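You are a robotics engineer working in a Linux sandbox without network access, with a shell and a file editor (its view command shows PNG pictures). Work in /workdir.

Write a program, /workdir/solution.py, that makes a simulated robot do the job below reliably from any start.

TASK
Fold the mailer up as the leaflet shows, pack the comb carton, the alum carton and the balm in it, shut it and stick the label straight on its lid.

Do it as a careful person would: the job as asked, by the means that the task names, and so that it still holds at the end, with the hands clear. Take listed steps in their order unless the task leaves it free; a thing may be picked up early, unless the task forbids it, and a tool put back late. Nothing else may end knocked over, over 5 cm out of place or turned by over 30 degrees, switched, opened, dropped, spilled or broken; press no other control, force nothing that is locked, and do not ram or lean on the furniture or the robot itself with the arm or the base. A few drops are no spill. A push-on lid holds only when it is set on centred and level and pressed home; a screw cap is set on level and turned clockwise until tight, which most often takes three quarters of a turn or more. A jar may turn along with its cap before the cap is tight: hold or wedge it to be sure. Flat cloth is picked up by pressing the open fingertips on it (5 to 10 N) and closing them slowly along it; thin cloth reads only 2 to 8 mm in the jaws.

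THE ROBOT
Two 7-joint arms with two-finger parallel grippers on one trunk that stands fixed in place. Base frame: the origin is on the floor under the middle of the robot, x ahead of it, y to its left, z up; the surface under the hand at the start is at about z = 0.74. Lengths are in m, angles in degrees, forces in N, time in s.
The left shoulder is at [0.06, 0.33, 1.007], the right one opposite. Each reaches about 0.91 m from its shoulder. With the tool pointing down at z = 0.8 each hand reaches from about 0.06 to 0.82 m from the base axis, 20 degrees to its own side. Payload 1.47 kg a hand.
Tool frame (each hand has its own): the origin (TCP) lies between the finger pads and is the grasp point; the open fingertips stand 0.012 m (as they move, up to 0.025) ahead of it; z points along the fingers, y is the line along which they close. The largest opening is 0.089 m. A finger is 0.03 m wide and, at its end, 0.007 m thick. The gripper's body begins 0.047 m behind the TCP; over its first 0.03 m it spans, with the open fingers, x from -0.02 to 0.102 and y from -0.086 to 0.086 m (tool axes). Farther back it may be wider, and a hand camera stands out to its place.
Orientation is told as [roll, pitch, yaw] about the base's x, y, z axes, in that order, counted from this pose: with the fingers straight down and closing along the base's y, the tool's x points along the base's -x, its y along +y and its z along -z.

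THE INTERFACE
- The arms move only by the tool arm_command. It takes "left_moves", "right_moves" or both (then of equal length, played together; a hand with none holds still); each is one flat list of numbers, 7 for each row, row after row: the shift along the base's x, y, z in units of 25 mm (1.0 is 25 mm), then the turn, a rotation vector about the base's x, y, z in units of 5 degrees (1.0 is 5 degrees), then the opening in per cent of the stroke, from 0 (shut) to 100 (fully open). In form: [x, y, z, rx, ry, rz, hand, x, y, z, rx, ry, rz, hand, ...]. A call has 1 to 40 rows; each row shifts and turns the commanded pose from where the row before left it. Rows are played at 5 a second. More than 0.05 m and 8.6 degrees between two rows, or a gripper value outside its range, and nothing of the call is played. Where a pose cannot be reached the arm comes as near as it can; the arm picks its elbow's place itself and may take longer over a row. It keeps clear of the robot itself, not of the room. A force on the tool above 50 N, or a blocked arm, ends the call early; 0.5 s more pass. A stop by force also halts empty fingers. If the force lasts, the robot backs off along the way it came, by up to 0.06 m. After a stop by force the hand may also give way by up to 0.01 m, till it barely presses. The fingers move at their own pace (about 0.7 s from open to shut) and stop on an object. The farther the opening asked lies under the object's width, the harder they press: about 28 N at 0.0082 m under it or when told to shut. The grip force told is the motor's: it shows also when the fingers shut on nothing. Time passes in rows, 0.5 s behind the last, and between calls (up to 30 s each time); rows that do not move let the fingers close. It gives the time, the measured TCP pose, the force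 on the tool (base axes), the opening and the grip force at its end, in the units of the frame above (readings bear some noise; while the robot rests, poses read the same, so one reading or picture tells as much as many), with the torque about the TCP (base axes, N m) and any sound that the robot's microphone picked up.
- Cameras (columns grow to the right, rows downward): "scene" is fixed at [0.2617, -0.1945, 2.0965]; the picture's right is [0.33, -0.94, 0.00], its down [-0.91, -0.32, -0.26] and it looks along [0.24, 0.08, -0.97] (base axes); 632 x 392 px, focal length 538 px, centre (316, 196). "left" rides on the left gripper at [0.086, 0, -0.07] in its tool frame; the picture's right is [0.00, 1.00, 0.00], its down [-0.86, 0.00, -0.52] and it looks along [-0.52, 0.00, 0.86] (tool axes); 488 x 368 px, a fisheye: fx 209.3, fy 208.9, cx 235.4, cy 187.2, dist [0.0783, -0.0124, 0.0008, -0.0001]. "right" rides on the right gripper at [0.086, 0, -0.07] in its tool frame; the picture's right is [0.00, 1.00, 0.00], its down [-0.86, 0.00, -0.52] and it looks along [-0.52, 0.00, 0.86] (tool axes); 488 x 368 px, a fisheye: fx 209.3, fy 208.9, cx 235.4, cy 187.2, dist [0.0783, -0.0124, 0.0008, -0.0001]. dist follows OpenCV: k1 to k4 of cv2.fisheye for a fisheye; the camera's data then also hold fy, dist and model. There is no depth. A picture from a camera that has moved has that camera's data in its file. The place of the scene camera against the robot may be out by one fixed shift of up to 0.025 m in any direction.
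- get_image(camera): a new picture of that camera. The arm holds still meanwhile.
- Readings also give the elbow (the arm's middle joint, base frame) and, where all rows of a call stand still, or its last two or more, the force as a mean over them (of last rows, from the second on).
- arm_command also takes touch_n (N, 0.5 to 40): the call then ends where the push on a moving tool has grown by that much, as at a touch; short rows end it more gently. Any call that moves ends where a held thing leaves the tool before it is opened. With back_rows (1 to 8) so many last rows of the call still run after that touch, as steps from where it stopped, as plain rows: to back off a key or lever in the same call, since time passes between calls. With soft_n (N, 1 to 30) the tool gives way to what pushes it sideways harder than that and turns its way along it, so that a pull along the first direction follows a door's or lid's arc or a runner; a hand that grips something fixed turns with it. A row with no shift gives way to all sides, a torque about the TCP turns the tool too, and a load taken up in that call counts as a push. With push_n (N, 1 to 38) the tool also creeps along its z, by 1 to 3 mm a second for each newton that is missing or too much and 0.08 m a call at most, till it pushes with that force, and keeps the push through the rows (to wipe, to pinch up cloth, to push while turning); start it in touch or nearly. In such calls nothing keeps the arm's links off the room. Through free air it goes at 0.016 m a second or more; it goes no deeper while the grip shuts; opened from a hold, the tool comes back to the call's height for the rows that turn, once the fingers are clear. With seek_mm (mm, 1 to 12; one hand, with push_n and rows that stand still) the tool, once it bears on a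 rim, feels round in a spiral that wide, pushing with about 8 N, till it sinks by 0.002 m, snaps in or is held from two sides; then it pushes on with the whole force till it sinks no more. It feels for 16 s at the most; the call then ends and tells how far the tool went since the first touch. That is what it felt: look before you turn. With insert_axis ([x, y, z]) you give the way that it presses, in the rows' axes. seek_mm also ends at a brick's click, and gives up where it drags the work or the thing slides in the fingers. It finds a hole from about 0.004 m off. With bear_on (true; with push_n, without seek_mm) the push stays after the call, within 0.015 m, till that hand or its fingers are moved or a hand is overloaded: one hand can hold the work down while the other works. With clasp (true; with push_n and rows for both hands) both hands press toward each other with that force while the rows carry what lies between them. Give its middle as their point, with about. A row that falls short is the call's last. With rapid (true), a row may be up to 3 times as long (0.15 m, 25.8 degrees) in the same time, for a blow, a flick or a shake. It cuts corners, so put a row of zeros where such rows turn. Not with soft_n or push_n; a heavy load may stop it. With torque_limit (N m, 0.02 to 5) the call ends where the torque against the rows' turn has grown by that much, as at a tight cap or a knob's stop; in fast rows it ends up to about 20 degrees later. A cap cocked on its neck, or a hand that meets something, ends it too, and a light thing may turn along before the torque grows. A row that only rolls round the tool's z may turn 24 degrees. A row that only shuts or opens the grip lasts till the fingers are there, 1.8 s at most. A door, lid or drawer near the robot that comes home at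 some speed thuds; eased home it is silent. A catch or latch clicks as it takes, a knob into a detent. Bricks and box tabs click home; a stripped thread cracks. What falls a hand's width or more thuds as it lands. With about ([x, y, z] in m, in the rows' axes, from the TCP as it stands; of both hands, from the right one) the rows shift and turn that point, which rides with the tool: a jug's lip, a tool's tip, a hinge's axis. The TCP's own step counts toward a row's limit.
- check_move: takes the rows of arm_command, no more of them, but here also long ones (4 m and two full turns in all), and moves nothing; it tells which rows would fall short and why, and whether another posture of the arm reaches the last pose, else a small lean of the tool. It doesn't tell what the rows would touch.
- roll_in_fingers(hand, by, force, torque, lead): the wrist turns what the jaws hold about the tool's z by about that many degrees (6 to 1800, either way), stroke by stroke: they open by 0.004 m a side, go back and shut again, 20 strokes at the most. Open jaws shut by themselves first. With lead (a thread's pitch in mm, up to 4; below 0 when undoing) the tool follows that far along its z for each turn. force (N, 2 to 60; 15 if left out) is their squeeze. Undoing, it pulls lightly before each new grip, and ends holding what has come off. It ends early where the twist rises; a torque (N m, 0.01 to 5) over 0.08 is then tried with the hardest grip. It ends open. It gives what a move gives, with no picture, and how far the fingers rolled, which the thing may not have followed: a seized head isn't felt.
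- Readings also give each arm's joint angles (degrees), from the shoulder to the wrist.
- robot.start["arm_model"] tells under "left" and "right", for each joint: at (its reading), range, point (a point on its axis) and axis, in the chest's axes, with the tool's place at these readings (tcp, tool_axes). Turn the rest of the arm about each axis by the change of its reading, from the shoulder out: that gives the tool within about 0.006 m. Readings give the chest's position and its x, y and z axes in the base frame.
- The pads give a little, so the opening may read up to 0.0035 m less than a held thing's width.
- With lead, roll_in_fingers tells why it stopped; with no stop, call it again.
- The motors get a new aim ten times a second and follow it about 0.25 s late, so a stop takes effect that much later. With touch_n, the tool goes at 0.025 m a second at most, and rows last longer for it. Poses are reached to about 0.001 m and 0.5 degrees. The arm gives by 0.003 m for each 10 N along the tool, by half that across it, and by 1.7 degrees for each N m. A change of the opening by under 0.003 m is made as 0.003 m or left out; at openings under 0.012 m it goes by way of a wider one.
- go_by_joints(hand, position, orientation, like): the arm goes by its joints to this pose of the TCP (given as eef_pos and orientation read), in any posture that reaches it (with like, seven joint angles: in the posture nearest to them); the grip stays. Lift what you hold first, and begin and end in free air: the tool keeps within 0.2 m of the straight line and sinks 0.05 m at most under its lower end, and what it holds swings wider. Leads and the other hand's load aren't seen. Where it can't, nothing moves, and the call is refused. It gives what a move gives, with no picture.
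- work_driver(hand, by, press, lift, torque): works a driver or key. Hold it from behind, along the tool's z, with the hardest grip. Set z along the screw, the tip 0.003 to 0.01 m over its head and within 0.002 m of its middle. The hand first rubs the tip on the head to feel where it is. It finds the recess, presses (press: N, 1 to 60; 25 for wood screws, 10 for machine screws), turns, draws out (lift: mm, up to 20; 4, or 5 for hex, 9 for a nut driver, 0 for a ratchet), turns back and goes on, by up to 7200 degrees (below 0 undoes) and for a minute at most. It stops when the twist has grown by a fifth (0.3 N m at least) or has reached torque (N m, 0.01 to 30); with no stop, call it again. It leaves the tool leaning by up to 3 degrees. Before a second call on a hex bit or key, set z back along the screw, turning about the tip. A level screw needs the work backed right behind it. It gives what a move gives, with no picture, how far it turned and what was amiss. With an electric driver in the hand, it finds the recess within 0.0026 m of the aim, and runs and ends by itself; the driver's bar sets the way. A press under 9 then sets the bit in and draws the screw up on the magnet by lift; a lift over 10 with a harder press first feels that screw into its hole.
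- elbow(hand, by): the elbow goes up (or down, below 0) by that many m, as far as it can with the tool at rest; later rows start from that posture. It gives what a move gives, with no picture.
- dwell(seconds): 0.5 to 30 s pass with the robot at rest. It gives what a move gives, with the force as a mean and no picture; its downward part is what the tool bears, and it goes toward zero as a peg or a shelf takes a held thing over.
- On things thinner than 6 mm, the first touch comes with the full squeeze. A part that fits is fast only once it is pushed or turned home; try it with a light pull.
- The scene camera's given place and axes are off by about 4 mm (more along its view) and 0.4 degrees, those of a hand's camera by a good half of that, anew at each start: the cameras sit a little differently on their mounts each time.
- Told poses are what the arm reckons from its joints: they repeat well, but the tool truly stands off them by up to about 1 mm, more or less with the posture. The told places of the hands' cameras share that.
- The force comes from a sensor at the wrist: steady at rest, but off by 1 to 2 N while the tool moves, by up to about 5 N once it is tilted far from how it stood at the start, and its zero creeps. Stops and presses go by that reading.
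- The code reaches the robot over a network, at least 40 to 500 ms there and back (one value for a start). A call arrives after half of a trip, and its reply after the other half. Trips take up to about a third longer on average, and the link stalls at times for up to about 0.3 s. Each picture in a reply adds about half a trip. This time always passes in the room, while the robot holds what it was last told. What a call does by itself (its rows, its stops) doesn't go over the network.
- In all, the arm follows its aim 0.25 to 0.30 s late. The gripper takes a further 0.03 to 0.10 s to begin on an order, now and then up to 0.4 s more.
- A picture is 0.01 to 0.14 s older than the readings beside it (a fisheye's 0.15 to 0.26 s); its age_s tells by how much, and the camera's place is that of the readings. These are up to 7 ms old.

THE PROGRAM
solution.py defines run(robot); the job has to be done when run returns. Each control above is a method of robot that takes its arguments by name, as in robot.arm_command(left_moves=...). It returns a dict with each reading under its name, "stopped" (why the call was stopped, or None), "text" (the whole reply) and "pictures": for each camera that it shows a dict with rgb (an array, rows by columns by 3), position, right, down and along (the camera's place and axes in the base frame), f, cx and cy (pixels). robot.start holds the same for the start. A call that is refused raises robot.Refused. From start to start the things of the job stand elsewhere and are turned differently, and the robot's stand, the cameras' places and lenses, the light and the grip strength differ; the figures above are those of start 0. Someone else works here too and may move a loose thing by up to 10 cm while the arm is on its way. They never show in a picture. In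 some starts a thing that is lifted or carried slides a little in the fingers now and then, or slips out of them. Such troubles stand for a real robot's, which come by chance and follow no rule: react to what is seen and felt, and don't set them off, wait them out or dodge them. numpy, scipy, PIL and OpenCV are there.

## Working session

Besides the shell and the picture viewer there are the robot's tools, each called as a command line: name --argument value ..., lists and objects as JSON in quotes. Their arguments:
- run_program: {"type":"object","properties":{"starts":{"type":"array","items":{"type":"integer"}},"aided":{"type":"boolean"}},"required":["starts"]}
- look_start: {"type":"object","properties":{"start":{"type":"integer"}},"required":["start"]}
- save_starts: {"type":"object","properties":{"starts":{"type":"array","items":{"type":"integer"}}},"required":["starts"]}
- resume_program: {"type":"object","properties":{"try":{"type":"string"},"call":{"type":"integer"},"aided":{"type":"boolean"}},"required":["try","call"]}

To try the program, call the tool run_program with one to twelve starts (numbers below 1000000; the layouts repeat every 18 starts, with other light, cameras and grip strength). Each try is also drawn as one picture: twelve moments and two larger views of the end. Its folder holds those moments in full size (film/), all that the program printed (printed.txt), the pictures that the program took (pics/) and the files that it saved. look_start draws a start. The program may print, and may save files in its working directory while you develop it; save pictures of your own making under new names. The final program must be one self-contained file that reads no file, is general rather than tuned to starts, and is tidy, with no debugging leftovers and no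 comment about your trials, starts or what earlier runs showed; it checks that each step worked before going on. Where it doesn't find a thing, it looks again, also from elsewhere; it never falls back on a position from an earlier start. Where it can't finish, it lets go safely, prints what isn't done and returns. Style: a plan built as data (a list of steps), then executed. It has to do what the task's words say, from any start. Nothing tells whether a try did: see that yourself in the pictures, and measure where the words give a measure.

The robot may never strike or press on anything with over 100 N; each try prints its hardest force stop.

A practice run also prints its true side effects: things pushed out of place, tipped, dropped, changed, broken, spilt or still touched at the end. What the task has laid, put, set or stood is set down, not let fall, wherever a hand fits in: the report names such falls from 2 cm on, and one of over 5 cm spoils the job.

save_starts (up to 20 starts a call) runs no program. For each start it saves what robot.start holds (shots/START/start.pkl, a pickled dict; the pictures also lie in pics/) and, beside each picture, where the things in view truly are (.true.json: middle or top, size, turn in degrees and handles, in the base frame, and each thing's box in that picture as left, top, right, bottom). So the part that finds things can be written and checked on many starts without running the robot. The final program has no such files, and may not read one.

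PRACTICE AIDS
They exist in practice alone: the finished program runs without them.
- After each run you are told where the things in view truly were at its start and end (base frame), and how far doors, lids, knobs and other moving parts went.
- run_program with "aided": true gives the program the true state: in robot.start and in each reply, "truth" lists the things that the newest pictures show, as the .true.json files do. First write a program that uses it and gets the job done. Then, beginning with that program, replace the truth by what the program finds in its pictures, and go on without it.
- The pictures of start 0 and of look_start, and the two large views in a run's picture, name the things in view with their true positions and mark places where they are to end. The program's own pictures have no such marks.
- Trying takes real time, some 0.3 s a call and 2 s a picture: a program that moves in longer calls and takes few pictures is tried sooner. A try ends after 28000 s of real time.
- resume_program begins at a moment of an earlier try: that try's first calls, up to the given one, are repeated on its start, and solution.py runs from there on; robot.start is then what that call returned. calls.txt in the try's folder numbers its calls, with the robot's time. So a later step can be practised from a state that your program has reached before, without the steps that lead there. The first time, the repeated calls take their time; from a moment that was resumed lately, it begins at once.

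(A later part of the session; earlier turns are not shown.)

```bash
cd /workdir/dev; wc -l src/*.py; cat src/p0_geometry.py src/p1_shapes.py
```

```text
  179 src/p0_geometry.py
  111 src/p1_shapes.py
  172 src/p2_vision.py
  122 src/p3_room.py
  207 src/p4_motion.py
  158 src/p5_job.py
  177 src/p6_prepare.py
  257 src/p7_fold.py
  127 src/p8_pack.py
  186 src/p9_close.py
   81 src/pz_plan.py
 1777 total
"""Fold a flat mailer into a box, pack three goods in it, shut it and label it.

Lengths are in mm and angles in degrees. The mailer's own frame has its origin on
the table under the middle of its floor: u runs to the right along the walls, v
toward the lid and z up. A side is -1 (left) or +1 (right), for hands and panels.
"""
import re
from contextlib import suppress
from typing import Callable, NamedTuple

import cv2
import numpy as np
from scipy.optimize import least_squares
from scipy.spatial.transform import Rotation

LEFT, RIGHT = SIDES = (-1, 1)
X, Y, Z = np.eye(3)
TABLE = 740.0                        # height of the table in the base frame
CARD = 3.0                           # thickness of the mailer's board
FLOOR_V = 43.5                       # half depth of its floor
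WALL_TOP = 68.2                      # height of its double side walls
LID_TOP = 66.5                       # and of its shut lid
DOWN = np.diag([-1.0, 1.0, -1.0])    # tool axes at orientation [0, 0, 0]


class Trouble(Exception):
    """Something did not go as planned; the step may be tried again."""


def need(condition, complaint):
    if not condition:
        raise Trouble(complaint)


# ---------------------------------------------------------------- geometry

def sin(angle):
    return np.sin(np.radians(angle))


def cos(angle):
    return np.cos(np.radians(angle))


def wrap(angle):
    return (angle + 180) % 360 - 180


def bearing(vector):
    return np.degrees(np.arctan2(vector[1], vector[0]))


def heading(angle):
    return np.array([cos(angle), sin(angle), 0.0])


def unit(vector):
    vector = np.asarray(vector, float)
    return vector / np.maximum(np.linalg.norm(vector, axis=-1, keepdims=True), 1e-12)


def rot(axis, angle):
    x, y, z = unit(axis)
    k = np.array([[0, -z, y], [z, 0, -x], [-y, x, 0]])
    return np.eye(3) + sin(angle) * k + (1 - cos(angle)) * k @ k


def turned(spin):
    return rot(spin, np.linalg.norm(spin))


def span(first, last, step=5):
    return np.linspace(first, last, int(abs(last - first) / step) + 2)


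def ramp(x, *knots):
    """Piecewise linear function through the (x, y) knots."""
    return np.interp(x, *zip(*knots))


class Pose(NamedTuple):
    """A hand's tool centre point, its axes (as columns) and its opening."""
    p: np.ndarray
    R: np.ndarray
    w: float

    def plus(self, shift):
        return self._replace(p=self.p + shift)

    def opened(self, w):
        return self._replace(w=w)


def between(start, end):
    """The shift and the rotation vector that lead from one pose to another."""
    return end.p - start.p, Rotation.from_matrix(end.R @ start.R.T).as_rotvec(degrees=True)


class Frame:
    """A frame that lies on the table."""

    def __init__(self, x, y, yaw):
        self.origin, self.yaw, self.R = np.array([x, y, TABLE]), yaw, rot(Z, yaw)

    def point(self, local):
        return self.origin + np.asarray(local, float) @ self.R.T

    def local(self, point):
        return (point - self.origin) @ self.R

    def __call__(self, pose):
        return Pose(self.point(pose.p), self.R @ pose.R, pose.w)

    def relative(self, pose):
        return Pose(self.local(pose.p), self.R.T @ pose.R, pose.w)


class Crease:
    """A fold line through `origin`; its panel runs `out` at angle 0 and folds toward `up`."""

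    def __init__(self, origin, out, up=Z):
        self.origin, self.out, self.up = np.array(origin, float), unit(out), unit(up)
        self.axis = np.cross(self.out, self.up)

    def along(self, angle):
        return cos(angle) * self.out + sin(angle) * self.up

    def inward(self, angle):
        return cos(angle) * self.up - sin(angle) * self.out

    def at(self, angle, radius, outside=CARD / 2):
        """A point beside the panel, on its outer face unless told otherwise."""
        return self.origin + radius * self.along(angle) - outside * self.inward(angle)

    def swing(self, angle, point):
        return self.origin + rot(self.axis, angle) @ (point - self.origin)

    def carry(self, angle, pose):
        return Pose(self.swing(angle, pose.p), rot(self.axis, angle) @ pose.R, pose.w)


def tool(back, camera):
    """Tool axes from the direction fingertips-to-wrist and the side that the camera is on."""
    z = -unit(back)
    x = unit(camera - z * (z @ camera))
    return np.array([x, np.cross(z, x), z]).T


def leaning(angle, toward, camera):
    return tool(cos(angle) * Z + sin(angle) * toward, camera)


def slanted(side, outward, frontward, camera):
    """A tool whose wrist lies out to one side of the mailer and toward its front."""
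    return turned([frontward, side * outward, 0]) @ tool(Z, camera)


def fingers_ahead(w):
    """How far the fingertips stand ahead of the tool centre point at this opening."""
    return np.sqrt(55 ** 2 - (w / 2 - 9) ** 2) - 29.9


def tips_at(point, R, w=0.0, spot=(0, 0, 0)):
    """The pose that puts a spot of the fingertips (tool axes, from their middle) at a point."""
    return Pose(np.asarray(point, float) - R @ (np.asarray(spot) + fingers_ahead(w) * Z), R, w)


def leading_corner(R, w, direction):
    """The spot of the fingertips that comes first when they move in this direction."""
    return np.clip(30 * (direction @ R), -1, 1) * [15, w / 2 + 7, 0]


def blade(R, point, normal):
    """The pose in which the shut fingers just touch a plane from behind."""
    corners = np.array([[x, y, z] for x in (-15, 15)
                        for y, z in ((-7, 0), (7, 0), (-13, -11), (13, -11))])
    return tips_at(point - normal * (corners @ R.T @ normal).max(), R)


# ---------------------------------------------------------------- shapes

class Panel(NamedTuple):
    """A convex flat piece; it hinges on its parent `crease` mm from the origin along `out`."""
    outline: list
    parent: object = None
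    out: np.ndarray = X
    crease: float = 0.0


def mailer_panels():
    def across(half):
        return half + [(-u, v) for u, v in half[::-1]]

    def strip(u0, v0, u1, v1):
        return [(u0, -v0), (u1, -v1), (u1, v1), (u0, v0)]

    ear = [(80, 47), (116, 47), (118.5, 50), (118.5, 92), (95, 107), (80, 107)]
    wing = [(72.2, 112), (90, 115), (103, 122), (116, 133), (128, 148), (128, 167), (72.2, 187)]
    panels = {
        "floor": Panel(across([(83.2, -FLOOR_V), (83.2, FLOOR_V)])),
        "front": Panel(across([(80, -FLOOR_V), (80, -110)]), "floor", -Y, FLOOR_V),
        "back": Panel(across([(80, FLOOR_V), (80, 108.6)]), "floor", Y, FLOOR_V),
        "lid": Panel(across([(73, 108.6), (73, 193)]), "back", Y, 108.6),
        "flap": Panel(across([(68, 192.1), (68, 236), (62, 248), (50, 253)]), "lid", Y, 192.1),
    }
    for s in SIDES:
        for name, outline, parent, crease in (
                ("front ear", [(u, -v) for u, v in ear], "front", 80),
                ("back ear", ear, "back", 80),
                ("wing", wing, "lid", 72.2),
                ("outer", strip(83.2, 45, 148.2, 45), "floor", 83.2),
                ("top", strip(148.2, 41.5, 155.2, 41.5), ("outer", s), 148.2),
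                ("inner", strip(155.2, 41.5, 218.5, 38.3), ("top", s), 155.2)):
            panels[name, s] = Panel([(s * u, v) for u, v in outline], parent, s * X, crease)
    return panels


class Shape:
    """Hinged panels. A state is a dict of "x", "y", "yaw", "z" and each panel's fold."""

    def __init__(self, panels, thickness, spacing):
        self.panels, self.thickness = panels, thickness
        self.faces, self.middles, rims = [], [], []
        for index, panel in enumerate(panels.values()):
            corners = np.array([(u, v, 0) for u, v in panel.outline], float)
            middle = corners.mean(0) + thickness / 2 * Z
            faces = [(*Z, thickness), (*-Z, 0)]
            for a, b in zip(corners, np.roll(corners, 1, 0)):
                tangent = unit(b - a)
                normal = np.cross(tangent, Z)
                normal *= np.sign(normal @ (a - middle))
                faces.append((*normal, normal @ a))
                count = max(1, round(np.linalg.norm(b - a) / spacing))
                rims += [(index, *(a + (b - a) * (k + 0.5) / count + z * Z), *tangent)
                         for k in range(count) for z in (0, thickness)]
            self.faces.append(np.array(faces))
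            self.middles.append(middle)
        rims = np.array(rims)
        self.owner, self.rim, self.tangent = rims[:, 0].astype(int), rims[:, 1:4], rims[:, 4:]

    def placed(self, state):
        """Each panel's rotation and shift in the base frame."""
        frames = {None: (rot(Z, state["yaw"]),
                         np.array([state["x"], state["y"], TABLE + state.get("z", 0)]))}
        for name, panel in self.panels.items():
            R, t = frames[panel.parent]
            if state.get(name):
                fold = rot((panel.out[1], -panel.out[0], 0), state[name])
                hinge = panel.out * panel.crease + self.thickness / 2 * Z
                R, t = R @ fold, t + R @ (hinge - fold @ hinge)
            frames[name] = R, t
        return [np.array([frames[name][k] for name in self.panels]) for k in (0, 1)]

    def points(self, state, which=slice(None)):
        R, t = self.placed(state)
        owner = self.owner[which]
        return np.einsum("nij,nj->ni", R[owner], self.rim[which]) + t[owner]

    def hit(self, placed, eye, rays):
        """Which of the rays from the eye meet a panel."""
        met = np.zeros(len(rays), bool)
        for R, t, faces in zip(*placed, self.faces):
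            normals = faces[:, :3] @ R.T
            rate = rays @ normals.T + 1e-12
            reach = (faces[:, 3] - normals @ (eye - t)) / rate
            enter = np.where(rate < 0, reach, 0).max(1)
            met |= enter < np.where(rate > 0, reach, np.inf).min(1)
        return met

    def contour(self, state, view, everywhere=False):
        """The rim points on the silhouette: their indices, places, tangents and outward normals."""
        R, t = placed = self.placed(state)
        points = self.points(state)
        tangents = np.einsum("nij,nj->ni", R[self.owner], self.tangent)
        middles = (np.einsum("nij,nj->ni", R, self.middles) + t)[self.owner]
        rays = unit(points - view.eye)
        outward = unit(np.cross(tangents, rays))
        outward *= np.sign((outward * (points - middles)).sum(1))[:, None]
        keep = np.flatnonzero(view.shows(view.project(points)) | everywhere)
        for pixels in (0.01, 1.5, 3):
            beside = rays[keep] + outward[keep] * pixels / view.f[0]
            keep = keep[~self.hit(placed, view.eye, beside)]
        return keep, points[keep], tangents[keep], outward[keep]


MAILER = Shape(mailer_panels(), CARD, 6)
LABEL_OUTLINE = [(-38, -22), (38, -22), (38, 22), (-38, 22)]
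LABEL = Shape({"label": Panel(LABEL_OUTLINE)}, 0.1, 3)
```

```bash
cd /workdir/dev; cat src/p2_vision.py src/p4_motion.py
```

```text
# ---------------------------------------------------------------- vision

TABLE_COLOUR = np.array([113.0, 140.0, 167.0])


class Camera:
    """What is learned about a camera: its colour gains and how it sits on its mount."""

    def __init__(self, rgb):
        pixels = cv2.blur(rgb, (5, 5))[::3, ::3].reshape(-1, 3).astype(float)
        pixels = pixels[pixels.sum(1) > 200]
        warmth = (pixels[:, 0] - pixels[:, 2]) / pixels.sum(1)
        table = np.median(pixels[warmth < np.percentile(warmth, 5) + 0.04], axis=0)
        self.gains = (TABLE_COLOUR / table).astype(np.float32)
        self.mount = np.zeros(6)    # shift and turn, in the camera's own axes


class View:
    """One picture and the geometry of the camera that took it."""

    def __init__(self, picture, camera):
        self.camera = camera
        self.told_eye = 1000 * np.array(picture["position"])
        self.axes = np.array([picture[name] for name in ("right", "down", "along")])
        self.f = np.array([picture["f"], picture.get("fy", picture["f"])])
        self.centre = np.array([picture["cx"], picture["cy"]])
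        self.fisheye = picture.get("dist")
        rgb = cv2.GaussianBlur(picture["rgb"] * camera.gains, (0, 0), 0.6)
        r, g, b = (rgb / (rgb.sum(2, keepdims=True) + 15)).transpose(2, 0, 1)
        table = (b - r > 0.08) & (g - r > 0.04)
        self.rgb = rgb * (TABLE_COLOUR[1] / np.median(rgb[table, 1]) if table.any() else 1)
        streaks = (b - r > 0.008) & (abs(self.rgb[..., 1] - 138) < 25)
        self.images = {name: image.astype(np.float32) for name, image in {
            "card": (r - b) / 0.12,                     # +1 on card, -1 on the table
            "white": (self.rgb.min(2) - 165) / 40,      # +1 on the label, -1 on all else
            "table": cv2.medianBlur(np.uint8(table | streaks), 5),
            "dark": (self.rgb[..., 1] < 118) & (b - r > 0) & (b - r < 0.1),
            "yellow": (g - b > 0.095) & (g > 0.338) & (r > 0.35),
            "green": (g - b > 0.03) & (g - r > 0.06),
            "red": r - g > 0.13,
        }.items()}

    @property
    def eye(self):
        return self.told_eye + self.camera.mount[:3] @ self.axes

    def project(self, points):
        ray = (points - self.eye) @ self.axes.T
        ray = ray + np.cross(np.radians(self.camera.mount[3:]), ray)
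        off_axis = np.maximum(np.hypot(ray[..., 0], ray[..., 1]), 1e-9)
        angle = np.minimum(np.arctan2(off_axis, ray[..., 2]), 1.5)
        if self.fisheye is None:
            radius = np.tan(angle)
        else:
            radius = angle * np.polyval([*self.fisheye[::-1], 1], angle ** 2)
        return self.centre + self.f * ray[..., :2] * (radius / off_axis)[..., None]

    def shows(self, pixels):
        inside = ((pixels > 4) & (pixels < np.array(self.rgb.shape[1::-1]) - 5)).all(-1)
        return inside & (np.linalg.norm(pixels - self.centre, axis=-1) < 1.12 * self.f[0])

    def sample(self, image, pixels):
        """The image's values at a 2-D array of pixels; zero where the picture shows nothing."""
        values = cv2.remap(self.images[image], pixels.astype(np.float32), None, cv2.INTER_LINEAR)
        values[~self.shows(pixels)] = 0
        return values


class Edges(NamedTuple):
    """Rim points of a shape, with the pixels at which a view shows them and the normals there."""
    view: View
    rim: np.ndarray
    pixels: np.ndarray
    normals: np.ndarray

    def errors(self, shape, state):
        return ((self.view.project(shape.points(state, self.rim)) - self.pixels)
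                * self.normals).sum(1)


def find_edges(shape, state, view, reach, image="card"):
    """Seek, up to `reach` pixels across the silhouette, where the image falls from +1 to -1."""
    rim, points, tangents, outward = shape.contour(state, view)
    pixels = view.project(points)
    if not len(rim):
        return Edges(view, rim, pixels, pixels)
    normals = unit(view.project(points + tangents) - pixels)[:, ::-1] * [1, -1]
    normals *= np.sign(((view.project(points + outward) - pixels) * normals).sum(1))[:, None]
    steps = np.arange(-reach - 3, reach + 4)
    q = view.sample(image, pixels[:, None] + steps[:, None] * normals[:, None])
    inner, outer = (q[:, :-5] + q[:, 1:-4]) / 2, (q[:, 4:-1] + q[:, 5:]) / 2
    before, after, level = q[:, 2:-3], q[:, 3:-2], (inner + outer) / 2
    falls = (inner > 0.4) & (outer < -0.45) & (before >= level) & (after < level)
    offsets = np.where(falls, steps[2:-3] + (before - level) / np.abs(before - after + 1e-6), 999)
    offset = offsets[np.arange(len(rim)), np.abs(offsets).argmin(1)]
    found = np.abs(offset) <= reach
    return Edges(view, rim[found], (pixels + offset[:, None] * normals)[found], normals[found])


def fit(shape, state, views, slack, cameras=(), image="card", reaches=(10, 6, 4, 3, 2)):
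    """Fit the state's entries named in `slack` (how far each may be off) to the views.

    The mounts of the given cameras are fitted too. Returns the state and, for each
    of these entries, how uncertain it remains.
    """
    state, names = dict(state), list(slack)

    def put(values):
        state.update(zip(names, values))
        for camera, mount in zip(cameras, values[len(names):].reshape(-1, 6)):
            camera.mount = mount

    def errors(values):
        put(values)
        return np.concatenate([e.errors(shape, state) for e in edges])

    prior = np.concatenate([[state.get(name, 0.0) for name in names], np.zeros(6 * len(cameras))])
    spread = np.array([*slack.values(), *[3, 3, 3, 0.3, 0.3, 0.3] * len(cameras)])
    values = prior
    for reach in reaches:
        edges = [find_edges(shape, state, view, reach, image) for view in views]
        error = errors(values)
        slopes = np.array([(errors(values + 0.01 * step) - error) / 0.01
                           for step in np.diag(spread)]).T
        change = np.zeros(len(values))
        for _ in range(4):
            weights = 1 / (1 + ((error + slopes @ change) / (0.2 * reach)) ** 2)
            stiffness = slopes.T @ (slopes * weights[:, None]) + np.eye(len(values))
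            change = -np.linalg.solve(stiffness,
                                      slopes.T @ (weights * error) + (values - prior) / spread)
        values = values + change * spread
        put(values)
    return state, dict(zip(names, spread * np.sqrt(np.diag(np.linalg.inv(stiffness)))))


def agreement(shape, state, views, image="card"):
    """How many rim points the views confirm, and at how many they show bare table instead."""
    confirmed = denied = 0
    for view in views:
        confirmed += len(find_edges(shape, state, view, 2, image).rim)
        _, points, _, outward = shape.contour(state, view)
        if len(points):
            depth = np.linalg.norm(points - view.eye, axis=1, keepdims=True) / view.f[0]
            within = view.project(points - outward * depth * np.array([1, 3])[:, None, None])
            denied += (view.sample(image, within).max(0) < -0.6).sum()
    return confirmed, denied


def search(shape, state, views, radius, turn, step, image="card"):
    """The best place for the shape on a level grid around the state."""
    shifts = np.arange(-radius, radius + 1, step)
    shifts = np.array([(x, y, 0) for x in shifts for y in shifts])
    origin = np.array([state["x"], state["y"], TABLE])
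    extent = np.linalg.norm((shape.points(state) - origin)[:, :2], axis=1).max()
    probes = []
    for view in views:
        _, points, _, outward = shape.contour(state, view, everywhere=True)
        some = slice(None, None, len(points) // 50 + 1)
        probes.append((view, points[some] - origin, step * outward[some]))
    best = (-np.inf, state)
    for angle in span(-turn, turn, np.degrees(2 * step / extent)):
        R, score = rot(Z, angle).T, np.zeros(len(shifts))
        for view, points, outward in probes:
            for sign in (1, -1):
                pixels = view.project(origin + shifts[:, None] + (points - sign * outward) @ R)
                score += sign * view.sample(image, pixels).clip(-1, 1).sum(1)
        x, y, _ = origin + shifts[score.argmax()]
        if score.max() > best[0]:
            best = (score.max(), {**state, "x": x, "y": y, "yaw": wrap(state["yaw"] + angle)})
    return best[1]


# ---------------------------------------------------------------- motion

FULL_OPENING = 88.8
WRIST = 247.0    # from the tool centre point back to the wrist
GIVE = 0.3       # mm by which an arm yields to each newton


def row(start, end):
    """The row of arm_command that leads from one pose to the next."""
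    shift, spin = between(start, end)
    return [*shift / 25, *spin / 5, min(100, 100 * end.w / FULL_OPENING)]


class Arm:
    """An arm's joints, as the robot describes them."""

    def __init__(self, model, chest):
        self.at, self.limits = np.array(model["at"]), np.transpose(model["range"])
        self.joints = list(zip(1000 * np.add(chest, model["point"]), model["axis"]))
        self.tool = Pose(1000 * np.add(chest, model["tcp"]), np.transpose(model["tool_axes"]), 0)
        self.shoulder = self.joints[0][0]

    def pose_at(self, angles):
        p, R, w = self.tool
        for (point, axis), angle in reversed(list(zip(self.joints, angles - self.at))):
            turn = rot(axis, angle)
            p, R = point + turn @ (p - point), turn @ R
        return Pose(p, R, w)

    def direction(self, pose):
        """The bearing of the wrist from the shoulder."""
        return bearing(pose.p - WRIST * pose.R[:, 2] - self.shoulder)

    def posture(self, pose):
        """How strained the arm is at this pose, and its easiest joint angles there."""
        easy = np.array([self.direction(pose) * self.joints[0][1][2], 10, 0, 110, 0, 60, 0])
        limits = self.limits + [[10], [-10]]

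        def errors(angles):
            shift, spin = between(self.pose_at(angles), pose)
            return [*shift, *4 * spin, *(angles - easy) * [8, 1, 8, 1, 2, 2, 1] / 200]

        tries = [least_squares(errors, np.clip([*easy[:6], roll], *limits), bounds=limits, ftol=1e-3)
                 for roll in (-120, 0, 120)]
        best = min(tries, key=lambda result: result.cost)
        return np.linalg.norm(best.fun), best.x


class Rig:
    """The robot's two arms, and the latest of each of its readings."""

    def __init__(self, robot):
        self.robot, self.reply = robot, robot.start
        self.hands = [Hand(self, side) for side in SIDES]

    def call(self, control, **arguments):
        try:
            self.reply = {**self.reply, **getattr(self.robot, control)(**arguments)}
        except self.robot.Refused as refusal:
            raise Trouble(f"{control} was refused: {refusal}") from refusal

    def move(self, paths, step=40.0, turn=8.0, **options):
        """Take each hand through its list of poses in straight rows, and see that they arrive."""
        waypoints = [[hand.aim for hand in paths]]
        for goals in zip(*paths.values()):
            legs = [(aim, goal, between(aim, goal)) for aim, goal in zip(waypoints[-1], goals)]
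            count = max(1, *(int(np.ceil(max(np.linalg.norm(shift) / step,
                                             np.linalg.norm(spin) / turn)))
                             for _, _, (shift, spin) in legs))
            waypoints += [[Pose(aim.p + part * shift, turned(part * spin) @ aim.R, goal.w)
                           for aim, goal, (shift, spin) in legs]
                          for part in np.arange(1, count + 1) / count]
        del waypoints[0]
        while waypoints:
            del waypoints[:self.play(dict(zip(paths, zip(*waypoints[:40]))), options)]

    def play(self, paths, options):
        """Play one row for each pose; tell how many of them are done with (None: the whole move)."""
        self.call("arm_command", **options, **{
            f"{hand.name}_moves": np.ravel([row(*leg) for leg in zip((hand.aim, *path), path)]).tolist()
            for hand, path in paths.items()})
        stop, text = self.reply["stopped"] or "", self.reply["text"]
        astray = "out of reach" in text and any(hand.strayed_from(path[-1]) for hand, path in paths.items())
        holders = {hand: [hand.aim] for hand in self.hands if hand.holds and hand not in paths}
        for hand, path in paths.items():
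            hand.aim = path[-1]
        if stop or astray or "push_n" in options:
            for hand in self.hands if stop else paths:
                hand.resync()
        parted, touched = "left the tool" in stop, "as was asked" in stop
        need(not (parted and any(hand.carries for hand in paths)), "the load slipped from the fingers")
        need(parted or touched or not stop, stop)
        need(stop or not astray, "a hand fell short of its pose")
        if stop and holders:    # a stop takes the push off both hands
            self.move(holders)
        return int(re.search(r"row (\d+)", stop)[1]) if parted else None if touched else len(path)


def clearance(pose, points):
    """How far a hand that comes along its fingers to this pose stays from the points."""
    x, y, z = ((points - pose.p) @ pose.R - fingers_ahead(pose.w) * Z).T
    parts = ((-15, 15, pose.w / 2 + 11, 0),         # fingers: from x, to x, half width, depth
             (-18, 18, 50 + 0.38 * pose.w, 50),     # their linkage
             (-28, 112, 52, 62), (-57, 0, 30, 105))    # the body and what it bears
    return min(np.max([x0 - x, x - x1, abs(y) - half, z + depth], 0).min()
               for x0, x1, half, depth in parts)


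class Hand:
    def __init__(self, rig, side):
        self.rig, self.side, self.name = rig, side, "left" if side == LEFT else "right"
        self.arm = Arm(rig.robot.start["arm_model"][self.name], rig.reply["chest position"])
        self.aim = self.pose            # the pose last asked for
        self.zero = np.zeros(3)         # the force reading in free air
        self.holds = None               # how or where it keeps the mailer in place
        self.carries = None             # the pose in which it took what it carries

    def reading(self, name):
        return np.array(self.rig.reply[f"{self.name}_{name}"], float)

    @property
    def pose(self):
        R = Rotation.from_euler("xyz", self.reading("orientation"), degrees=True).as_matrix()
        opening = min(FULL_OPENING, 1000 * self.reading("opening"))
        return Pose(1000 * self.reading("eef_pos"), R @ DOWN, opening)

    @property
    def force(self):
        return self.reading("contact_force") - self.zero

    def tips(self, spot=(0, 0, 0)):
        p, R, w = self.pose
        return p + R @ (np.asarray(spot) + fingers_ahead(w) * Z)

    def resync(self):
        self.aim = self.pose.opened(self.aim.w)

    def strayed_from(self, pose, distance=10, angle=4):
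        shift, spin = between(self.pose, pose)
        return np.linalg.norm(shift) > distance or np.linalg.norm(spin) > angle

    def go(self, *poses, **options):
        self.rig.move({self: poses}, **options)

    def shift(self, shift, **options):
        self.go(self.aim.plus(shift), **options)

    def withdraw(self, distance):
        self.shift(-distance * self.aim.R[:, 2])

    def grip(self, w):
        self.go(self.aim.opened(w))

    def push(self, force, direction, *poses, **options):
        """Push with this force, at rest or on the way through the poses."""
        self.go(*(poses or [self.aim] * 7), insert_axis=list(map(float, direction)),
                push_n=float(np.clip(force - self.zero @ direction, 1, 38)), **options)

    def ease_off(self, shift):
        """Leave a push, during which the arm's true aim has crept on."""
        self.shift(shift, step=np.linalg.norm(shift) / 3)
        self.resync()

    def bear(self, force):
        """Sink until the fingers press straight down with this force."""
        lowest = self.aim.p[2] - GIVE * force - 10
        for _ in range(8):
            excess = self.force - force * Z
            excess[:2] *= np.linalg.norm(excess[:2]) > 4
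            if np.linalg.norm(excess) < 1 + force / 10 or self.aim.p[2] < lowest:
                break
            self.shift(np.clip(GIVE * excess, -7, 7))
        need(self.force[2] > force / 2, "the fingers found nothing to press on")

    def lean_and_twist(self, pose):
        """The tool's lean from upright, and the bearing of its camera as the wrist can reach it."""
        back, arm = -pose.R[:, 2], self.arm.direction(pose)
        lean = unit(np.cross(Z, back)) * np.degrees(np.arccos(np.clip(back[2], -1, 1)))
        return lean, arm + wrap(bearing(turned(-lean) @ pose.R[:, 0]) - arm)

    def crossing(self, goal):
        """Poses that lead straight to the goal, with the wrist turning the way it can."""
        (lean0, twist0), (lean1, twist1) = map(self.lean_and_twist, (self.aim, goal))
        return [Pose(self.aim.p + part * (goal.p - self.aim.p),
                     turned(lean0 + part * (lean1 - lean0))
                     @ tool(Z, heading(twist0 + part * (twist1 - twist0))), goal.w)
                for part in np.linspace(0, 1, int(abs(twist1 - twist0) / 30) + 2)[1:]]

    def swing_to(self, pose):
        """Go by the joints, which leaves the arm in an easy posture."""
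        self.rig.call("go_by_joints", hand=self.name, position=(pose.p / 1000).tolist(),
                      orientation=Rotation.from_matrix(pose.R @ DOWN).as_euler("xyz", True).tolist(),
                      like=self.arm.posture(pose)[1].tolist())
        self.resync()
        need(not self.rig.reply["stopped"], self.rig.reply["stopped"])

    def fly(self, goal, height):
        """Go to a pose in free air by way of this height above the table."""
        first, last = (pose.plus(Z * max(0, TABLE + height - pose.p[2])) for pose in (self.aim, goal))
        if self.strayed_from(first):
            self.go(first)
        try:
            self.swing_to(last)
        except Trouble:
            self.go(*self.crossing(last))
        self.go(goal)
        self.zero = self.reading("contact_force")
```

```bash
cd /workdir/dev; cat src/p3_room.py src/p5_job.py src/p6_prepare.py
```

```text
# ---------------------------------------------------------------- things on the table

class Good(NamedTuple):
    name: str
    colour: str
    length: float
    width: float
    place: tuple    # where its middle is let go in the box (u, v, z)

    def top(self, frame):
        """Points all over its top, when it lies in this frame."""
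        return frame.point([(u, v, GOOD_HEIGHT) for u in span(-self.length, self.length, 14) / 2
                            for v in span(-self.width, self.width, 14) / 2])


GOOD_HEIGHT = 16.0
COMB = Good("comb carton", "yellow", 110, 28, (0, -6, 23))
ALUM = Good("alum carton", "green", 60, 36, (-27, 1, 28))
BALM = Good("balm", "red", 53, 53, (27, 1, 28))
GOODS = (COMB, ALUM, BALM)
FEEDER_TOP = 75.0
FEEDER_OUTLINE = [(s * u, v, 0) for s in SIDES for u, v in ((38, -22), (60, 0), (60, 120))]


class Grid:
    """Level cells around a point, for looking at the table from straight above."""

    def __init__(self, x, y, half_x, half_y, cell):
        self.corner, self.cell = np.array([x - half_x, y - half_y]), cell
        self.xy = self.corner + cell * np.indices(
            (int(2 * half_x / cell), int(2 * half_y / cell))).transpose(1, 2, 0)

    def seen(self, views, image, z):
        """Each view's image at the cells, were they at this height above the table."""
        points = np.dstack([self.xy, np.full(self.xy.shape[:2], TABLE + z)])
        return np.array([view.sample(image, view.project(points)) for view in views])

    def index(self, points):
        index = np.rint((points[..., :2] - self.corner) / self.cell).astype(int)
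        return np.clip(index, 0, np.array(self.xy.shape[:2]) - 1)

    def at(self, values, points):
        index = self.index(points)
        return values[index[..., 0], index[..., 1]]

    def hull(self, points):
        """Which cells lie within the convex hull of the points."""
        corners = cv2.convexHull(self.index(points)[:, ::-1].astype(np.int32))
        return cv2.fillConvexPoly(np.zeros(self.xy.shape[:2], np.uint8), corners, 1) > 0

    def depth(self, mask):
        """How far each cell lies inside the mask."""
        return self.cell * cv2.distanceTransform(np.uint8(mask), cv2.DIST_L2, 5).clip(0, 999)

    def distance(self, mask):
        """How far each cell lies from the mask; negative within it."""
        return self.depth(~mask) - self.depth(mask)

    def distance_from(self, outlines):
        return self.distance(np.any([self.hull(outline) for outline in outlines], 0))

    def closed(self, mask, radius):
        return self.depth(self.depth(~mask) <= radius) > radius

    @staticmethod
    def blobs(mask):
        count, labels = cv2.connectedComponents(np.uint8(mask))
        return sorted((labels == k for k in range(1, count)), key=np.sum, reverse=True)


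class Room:
    """Where the table is, and how far each spot is from the tall things that stand on it."""

    def __init__(self, views, blank, feeder):
        grid = self.grid = Grid(550, 0, 450, 750, 4)
        bare = grid.seen(views, "table", 0).max(0) > 0.5
        points = MAILER.points(blank)
        card = np.any([grid.hull(points[MAILER.owner == k]) for k in range(len(MAILER.panels))], 0)
        free = grid.closed(bare | card, 12)
        self.inside = -grid.distance(grid.hull(grid.xy[grid.blobs(free)[0] & bare]))
        blocked = (self.inside > 12) & ~free
        tall = [blob for blob in grid.blobs(blocked) if grid.depth(blob).max() > 42]
        tall.append(grid.hull(feeder.point(FEEDER_OUTLINE)))
        self.clear = grid.distance(np.any(tall, 0))


def find_good(good, views, room, z=GOOD_HEIGHT - 3):
    """The frame of a good, its x along its length, from the view that shows most of it."""
    grid, found = Grid(550, 100, 400, 600, 2), []
    on_table = room.grid.at(room.inside, grid.xy) > 0
    for view, image in zip(views, grid.seen(views, good.colour, z)):
        for blob in grid.blobs(grid.closed((image > 0.5) & on_table, 6))[:3]:
            (x, y), (a, b), angle = cv2.minAreaRect(grid.xy[blob].astype(np.float32))
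            misfit = abs(max(a, b) - good.length) + abs(min(a, b) - good.width)
            if min(a, b) > good.width - 8 and max(a, b) > good.length - 10 and misfit < 45:
                far = np.linalg.norm(view.eye - (x, y, TABLE))
                found.append((misfit + far / 30, Frame(x, y, angle + 90 * (b > a))))
    return min(found, key=lambda entry: entry[0])[1] if found else None


def find_label(views, near, radius, turn, shape=LABEL, **state):
    """The frame of the label, x along its length, if it is seen near this frame."""
    state.update(x=near.origin[0], y=near.origin[1], yaw=near.yaw)
    state = search(shape, state, views, radius, turn, 6 if radius > 50 else 3, "white")
    slack = dict(x=8, y=8, yaw=15, **{"label": 8, "z": 2} if "label" in state else {})
    state, _ = fit(shape, state, views, slack, image="white")
    if agreement(shape, state, views, "white")[0] < 40:
        return None
    return Frame(state["x"], state["y"], state["yaw"])


def find_feeder(views, x, y, radius):
    """The frame of the label on its feeder, y pointing toward the feeder."""
    label = find_label(views, Frame(x, y, 0), radius, 90, z=FEEDER_TOP)
    for turn in (0, 180) if label else ():
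        frame = Frame(*label.origin[:2], wrap(label.yaw + turn))
        spots = frame.point([[(u, v, FEEDER_TOP) for u in (-40, 0, 40) for v in (40, 60, 80, 100)]])
        if np.max([view.sample("dark", view.project(spots)).mean() for view in views]) > 0.6:
            return frame
    return None


# ---------------------------------------------------------------- the workplace

SQUARE = -90.0              # the mailer's yaw when its front wall faces the robot
SIDE_RESTS = (0, 50, 90)    # a side wall lies flat, has sprung back or is locked


class Job:
    """The hands, the cameras and all that has been seen so far."""

    def __init__(self, robot):
        self.rig = Rig(robot)
        self.hands = dict(zip(SIDES, self.rig.hands))
        self.cameras = {hand.name: Camera(robot.start["pictures"][hand.name]["rgb"])
                        for hand in self.hands.values()}
        self.mailer = {}      # its state, as last seen
        self.folds = {}       # the angles that its creased panels are expected at
        self.room = None
        self.goods = {}       # the frame of each good that is not packed yet
        self.feeder = None    # the frame of the label on its feeder
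        self.lifted = set()   # the names of the things that have been on their way to the box
        self.views = []

    @property
    def place(self):
        return np.array([self.mailer[name] for name in ("x", "y", "yaw")])

    @property
    def box(self):
        return Frame(*self.place)

    def photograph(self, *sides):
        self.rig.call("dwell", seconds=0.5)
        self.views = []
        for side in sides or SIDES:
            name = self.hands[side].name
            self.rig.call("get_image", camera=name)
            self.views.append(View(self.rig.reply["pictures"][name], self.cameras[name]))
        return self.views

    def expect(self, folds):
        self.folds.update(folds)
        self.mailer.update(folds)

    def look(self, *unsure):
        """Find the mailer's place and folds anew; the unsure panels may be at any angle."""
        views = self.photograph()
        slack = {"x": 4, "y": 4, "yaw": 2, "lid": 2, **{name: 4 for name in self.folds}}

        def merit(candidate):
            confirmed, denied = agreement(MAILER, candidate, views)
            return confirmed - 2 * denied

        for radius, turn, step in ((0, 0, 0), (24, 8, 3), (120, 30, 8), (240, 180, 14)):
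            state = {**self.mailer, **self.folds}
            if radius:
                state = search(MAILER, state, views, radius, turn, step)
            for name in unsure:
                likely = state.get(name, 0)
                angles = SIDE_RESTS if "outer" in name else (*range(-25, 91, 5), likely)
                state[name] = max(angles, key=lambda angle: (
                    merit({**state, name: angle}) - min(8, abs(angle - likely) / 3)))
                slack[name] = 5
            state, _ = fit(MAILER, state, views, slack)
            confirmed, denied = agreement(MAILER, state, views)
            if confirmed > 30 + 4 * denied:
                self.mailer = state
                self.folds.update({name: state[name] for name in unsure})
                return
        raise Trouble("the mailer does not look as expected")

    def sight_goods(self):
        """Note where the latest pictures show the goods, and tell which ones they show."""
        seen = {good: find_good(good, self.views, self.room) for good in self.goods}
        seen = {good: frame for good, frame in seen.items() if frame}
        self.goods.update(seen)
        return seen

    def fly(self, side, pose):
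        """Take a hand over everything on the table to a pose given in the base frame."""
        top = MAILER.points(self.mailer)[:, 2].max() - TABLE
        self.let_go(side)
        self.hands[side].fly(pose, max(top, FEEDER_TOP) + 75)

    def stand_off(self, *sides, away=190):
        """Lift hands clear of the mailer, to where their cameras see it."""
        for s in sides:
            spot = (max(self.mailer["x"] - 20, 400), self.mailer["y"] - away * s, TABLE + 250)
            pose = tips_at(spot, leaning(15, -s * Y, -s * Y))
            if self.hands[s].strayed_from(pose):
                self.fly(s, pose)

    def let_go(self, side):
        hand = self.hands[side]
        if hand.holds == "grip":
            hand.grip(40)
            self.expect({"front": 90 if self.folds.get(("outer", LEFT), 0) > 70 else 74})
        elif hand.holds == "astride":
            hand.grip(FULL_OPENING)
        elif hand.holds:
            hand.shift((hand.pose.p[2] - hand.aim.p[2] + 35 - fingers_ahead(hand.aim.w)) * Z)
            hand.grip(0)
        if hand.holds:
            hand.holds = None
            hand.withdraw(80)

    def press_down(self, s, u, v, w, force, look=True):
        """Pin the mailer to the table with the fingertips of hand s."""
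        hand, R = self.hands[s], leaning(12, s * X, s * X)

        def above(z, opening=0):
            return self.box(tips_at((u, v, CARD + z), R, opening, (15, 0, 0)))

        self.fly(s, above(85))
        if look:
            self.look()
        hand.go(above(85), above(9))
        hand.go(above(6, w), above(1.5, w))
        hand.holds = "floor"
        hand.bear(force)

    def grip_front_wall(self, s, u):
        """Hold the mailer by its front wall with hand s, its floor lightly on the table."""
        hand = self.hands[s]
        if hand.holds == "grip":
            return

        def at(v, z, w):
            return self.box(tips_at((s * u, v - FLOOR_V, z), leaning(15, s * X, s * X), w))

        self.fly(s, at(-6, 85, 44))
        self.look("front")
        hand.go(at(-6, 75, 44), at(-6, 30, 44))
        hand.go(at(0, 30, 14))
        hand.holds = "grip"
        hand.grip(0)
        need(1 < hand.pose.w < 5, "the fingers missed the front wall")
        hand.bear(4)
        self.expect({"front": 90})
        self.look()

    def press_wall(self, s, wall):
        """Pin the box to the table by the top edge of its "front" wall or of its "side" wall s."""
        hand = self.hands[s]
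        spot, out, lean, w, force = {
            "side": ((s * 84.7, -20, WALL_TOP), s * X, 18, 16, 18),
            "front": ((0, -FLOOR_V - CARD / 2, WALL_TOP), -Y, 16, 40, 25)}[wall]
        if hand.holds == wall:
            return

        def above(z, aside=0):
            return self.box(tips_at(spot + z * Z + aside * out, leaning(lean, out, out), w, (-6, 0, 0)))

        self.fly(s, above(50, 30))
        self.look()
        hand.go(above(12), above(2))
        hand.holds = wall
        hand.bear(force)
        self.look()
# ---------------------------------------------------------------- getting ready

class Station(NamedTuple):
    """What a stage of the work asks of the mailer's place, in the mailer's frame."""
    best_x: float
    room: list       # the outline that tall things must stay out of
    footing: list    # spots that need the table under them


FLOOR_CORNERS = [(u, v) for u in (-83, 83) for v in (-40, 40)]
FOR_BACK_WALL = Station(440, [(-225, -48), (-120, -112), (120, -112), (225, -48), (225, 48),
                              (135, 110), (190, 170), (190, 285), (-70, 285), (-225, 48)],
                        FLOOR_CORNERS)
FOR_FRONT_WALL = Station(480, [(-225, -48), (-120, -112), (0, -190), (130, -190), (225, -48),
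                               (225, 48), (130, 150), (-130, 150), (-225, 48)],
                         FLOOR_CORNERS + [(32, -128)])
FOR_THE_REST = Station(465, [(-225, -48), (-170, -110), (170, -110), (250, -70), (250, 95),
                             (130, 200), (-130, 170), (-225, 48)], FLOOR_CORNERS)
STATIONS = (FOR_BACK_WALL, FOR_FRONT_WALL, FOR_THE_REST)
STEER_U = 186.0          # where the jaws straddle a flat inner wall to steer the mailer
STEER_OPENING = 79.0     # the jaws just touch that wall, which is not to be squeezed


def at_places(places, spots):
    """Where spots of the mailer's frame lie for each (x, y, yaw) of the mailer."""
    x, y, yaw = np.moveaxis(np.asarray(places, float)[..., None], -2, 0)
    u, v = np.asarray(spots, float).T[:2]
    return np.stack([x + cos(yaw) * u - sin(yaw) * v, y + sin(yaw) * u + cos(yaw) * v], -1)


def drawback(room, station, places, margin):
    """How ill the places suit a station."""
    outline = np.linspace(station.room, np.roll(station.room, 1, 0), 12).reshape(-1, 2)
    cramped = margin - room.grid.at(room.clear, at_places(places, outline)).min(-1)
    overhang = margin - room.grid.at(room.inside, at_places(places, station.footing)).min(-1)
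    x, y, yaw = np.transpose(places)
    return (10 * (cramped.clip(0) + overhang.clip(0) + (abs(wrap(yaw - SQUARE)) - 2).clip(0))
            + np.hypot(x - station.best_x, 0.6 * y))


def best_place(room, station):
    places = np.array([(x, y, SQUARE) for x in range(280, 600, 5) for y in range(-60, 220, 5)])
    return places[drawback(room, station, places, 14).argmin()]


def routes_between(start, goal):
    """Series of places that lead from one to the other by way of various detours."""
    routes, turn = [], wrap(goal[2] - start[2])
    for turn in [turn, turn - 360 * np.sign(turn)][:1 + (abs(turn) > 140)]:
        end = np.array([*goal[:2], start[2] + turn])
        for shift in 20 * (np.indices((11, 11)).reshape(2, -1).T - 5):
            via = (start + end)[:2] / 2 + shift
            for parts in ((0.5, 0.5), (0, 1)):
                stops = [start, *([*via, start[2] + part * turn] for part in parts), end]
                routes.append(np.vstack([np.linspace(*leg, 8) for leg in zip(stops, stops[1:])]))
    return np.array(routes)


def plan_steering(job, goal):
    """The side to steer by, where that hand's camera points (along u), and the route."""
    room, routes, plans = job.room, routes_between(job.place, goal), []
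    steps = np.diff(routes, axis=1)
    rightward = steps[..., 0] * cos(routes[:, 1:, 2]) + steps[..., 1] * sin(routes[:, 1:, 2])

    def lack(margin, distances, spots):
        return (margin - room.grid.at(distances, at_places(routes, spots)).min(-1)).clip(0).sum(-1)

    rim = job.box.local(MAILER.points(job.mailer))[::12]
    common = (np.linalg.norm(steps, axis=2).sum(1)
              + 10 * (lack(18, room.clear, rim) + lack(70, room.inside, [(0, 0)])))
    for s, hand in job.hands.items():
        arms = at_places(routes, [(s * STEER_U, 0)])[:, :, 0] - hand.arm.shoulder[:2]
        stretch = (abs(np.linalg.norm(arms, axis=2) - 470) - 200).clip(0).sum(1)
        for camera in SIDES:
            twist = abs(wrap(routes[..., 2] + 90 * (1 - camera) - bearing(arms.T).T))
            body = [(s * STEER_U + camera * x, y) for x, y in ((0, 86), (0, -86), (-25, 0), (105, 0))]
            cost = (common + 3 * (s * rightward).clip(0).sum(1) + 20 * (camera != s)
                    + 20 * (stretch + (twist - 150).clip(0).sum(1) + lack(15, room.clear, body))
                    + 20 * lack(15, room.inside, [(s * STEER_U, v) for v in (-45, 45)]))
            plans.append((cost.min(), s, camera, routes[cost.argmin()]))
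    return min(plans, key=lambda plan: plan[0])[1:]


def survey(job):
    """Find everything, and calibrate the hand cameras on the flat mailer."""
    for s, hand in job.hands.items():
        hand.swing_to(Pose(np.array([460, -290 * s, TABLE + 290]), tool(Z, X), 0))
        hand.grip(0)
    wide = job.photograph()
    job.mailer = search(MAILER, dict(x=440, y=40, yaw=SQUARE), wide, 280, 180, 14)
    close = []
    for s, hand in job.hands.items():
        middle = np.array([np.clip(job.mailer["x"], 420, 500), job.mailer["y"], TABLE])
        for twist, out in ((85, 20), (0, 60), (-110, 70)):
            toward = heading(s * twist)
            job.fly(s, tips_at(middle + (0, -s * out, 200), leaning(8, toward, toward)))
            close += job.photograph(s)
        job.stand_off(s)
    close += job.photograph()
    job.mailer, _ = fit(MAILER, job.mailer, close, dict(x=20, y=20, yaw=10))
    job.mailer, _ = fit(MAILER, job.mailer, close, dict(x=20, y=20, yaw=10),
                        list(job.cameras.values()), reaches=(6, 4, 3, 2, 2))
    for view in close:
        confirmed, denied = agreement(MAILER, job.mailer, [view])
        need(confirmed > 10 * denied, "the mailer was not seen lying flat and still")
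    job.feeder = find_feeder(wide[1:], 460, -330, 240) or seek_feeder(job)
    job.room = Room(wide + close, job.mailer, job.feeder)
    for good in GOODS:
        job.goods[good] = find_good(good, wide + close, job.room) or seek(job, good)


def seek_feeder(job):
    """Look for the label from several places above the table."""
    for x, y, twist in ((420, -300, -60), (560, -330, 0), (360, -330, 100), (450, -150, 90)):
        job.fly(RIGHT, tips_at((x, y, TABLE + 260), tool(Z, heading(twist))))
        frame = find_feeder(job.photograph(RIGHT), x, y, 240)
        if frame:
            return frame
    raise Trouble("the label is nowhere to be seen")


def steer(job, s, camera, route):
    """Slide the mailer along the route, the jaws of hand s loosely astride its flat side."""
    hand, start = job.hands[s], job.box

    def astride(z, w):
        return job.box(tips_at((s * STEER_U, 0, z), tool(Z, camera * X), w))

    across = (s * (at_places(route, [(s * STEER_U, 0)])[:, 0, 1] - job.mailer["y"])).max()
    job.stand_off(-s, away=max(190, 270 + across))
    job.fly(s, astride(70, FULL_OPENING))
    job.look()
    need(np.linalg.norm(job.box.origin - start.origin) < 15, "the mailer has been moved")
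    hand.go(astride(10, FULL_OPENING), astride(1, FULL_OPENING))
    hand.holds = "astride"
    hand.bear(3)
    sink = fingers_ahead(STEER_OPENING) - fingers_ahead(FULL_OPENING)
    hand.go(*[hand.aim.plus(sink * Z).opened(STEER_OPENING)] * 3)
    hand.bear(4)
    for places in (route, route[-1:], route[-1:]):
        grasp = job.box.relative(hand.aim)
        hand.go(*(Frame(*place)(grasp) for place in places), step=14, turn=3.5, touch_n=14)
        blocked, yaw = job.rig.reply["stopped"], bearing((hand.aim.R @ grasp.R.T)[:, 0])
        job.mailer.update(zip("xy", hand.aim.p - rot(Z, yaw) @ grasp.p), yaw=yaw)
        job.look()
        tr('steered', _r(job.box.local(hand.tips()), 1))
        miss = job.place - route[-1]
        if blocked or np.linalg.norm(miss[:2]) < 5 and abs(wrap(miss[2])) < 1.5:
            break
    job.let_go(s)


def bring_to(job, station):
    """Make sure that the mailer lies where the next stage has room."""
    goal = best_place(job.room, station)
    for tolerance in (12, 20, 30, 40, 50):
        if drawback(job.room, station, job.place, 8) < drawback(job.room, station, goal, 8) + tolerance:
            return clear_the_way(job, [job.place])
        s, camera, route = plan_steering(job, goal)
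        clear_the_way(job, route)
        steer(job, s, camera, route)
        job.look()
    raise Trouble("the mailer does not follow the fingers")


def clear_the_way(job, route):
    """Set aside the goods that lie where the mailer and the fingers will pass."""
    room = job.room
    aside = room.grid.distance_from([
        *at_places(route, job.box.local(MAILER.points(job.mailer))[::6]),
        *(at_places(best_place(room, station), station.room) for station in STATIONS)])
    job.sight_goods()
    for good in GOODS:
        if room.grid.at(aside, good.top(job.goods[good])).min() < 5:
            set_aside(job, good, aside)
```

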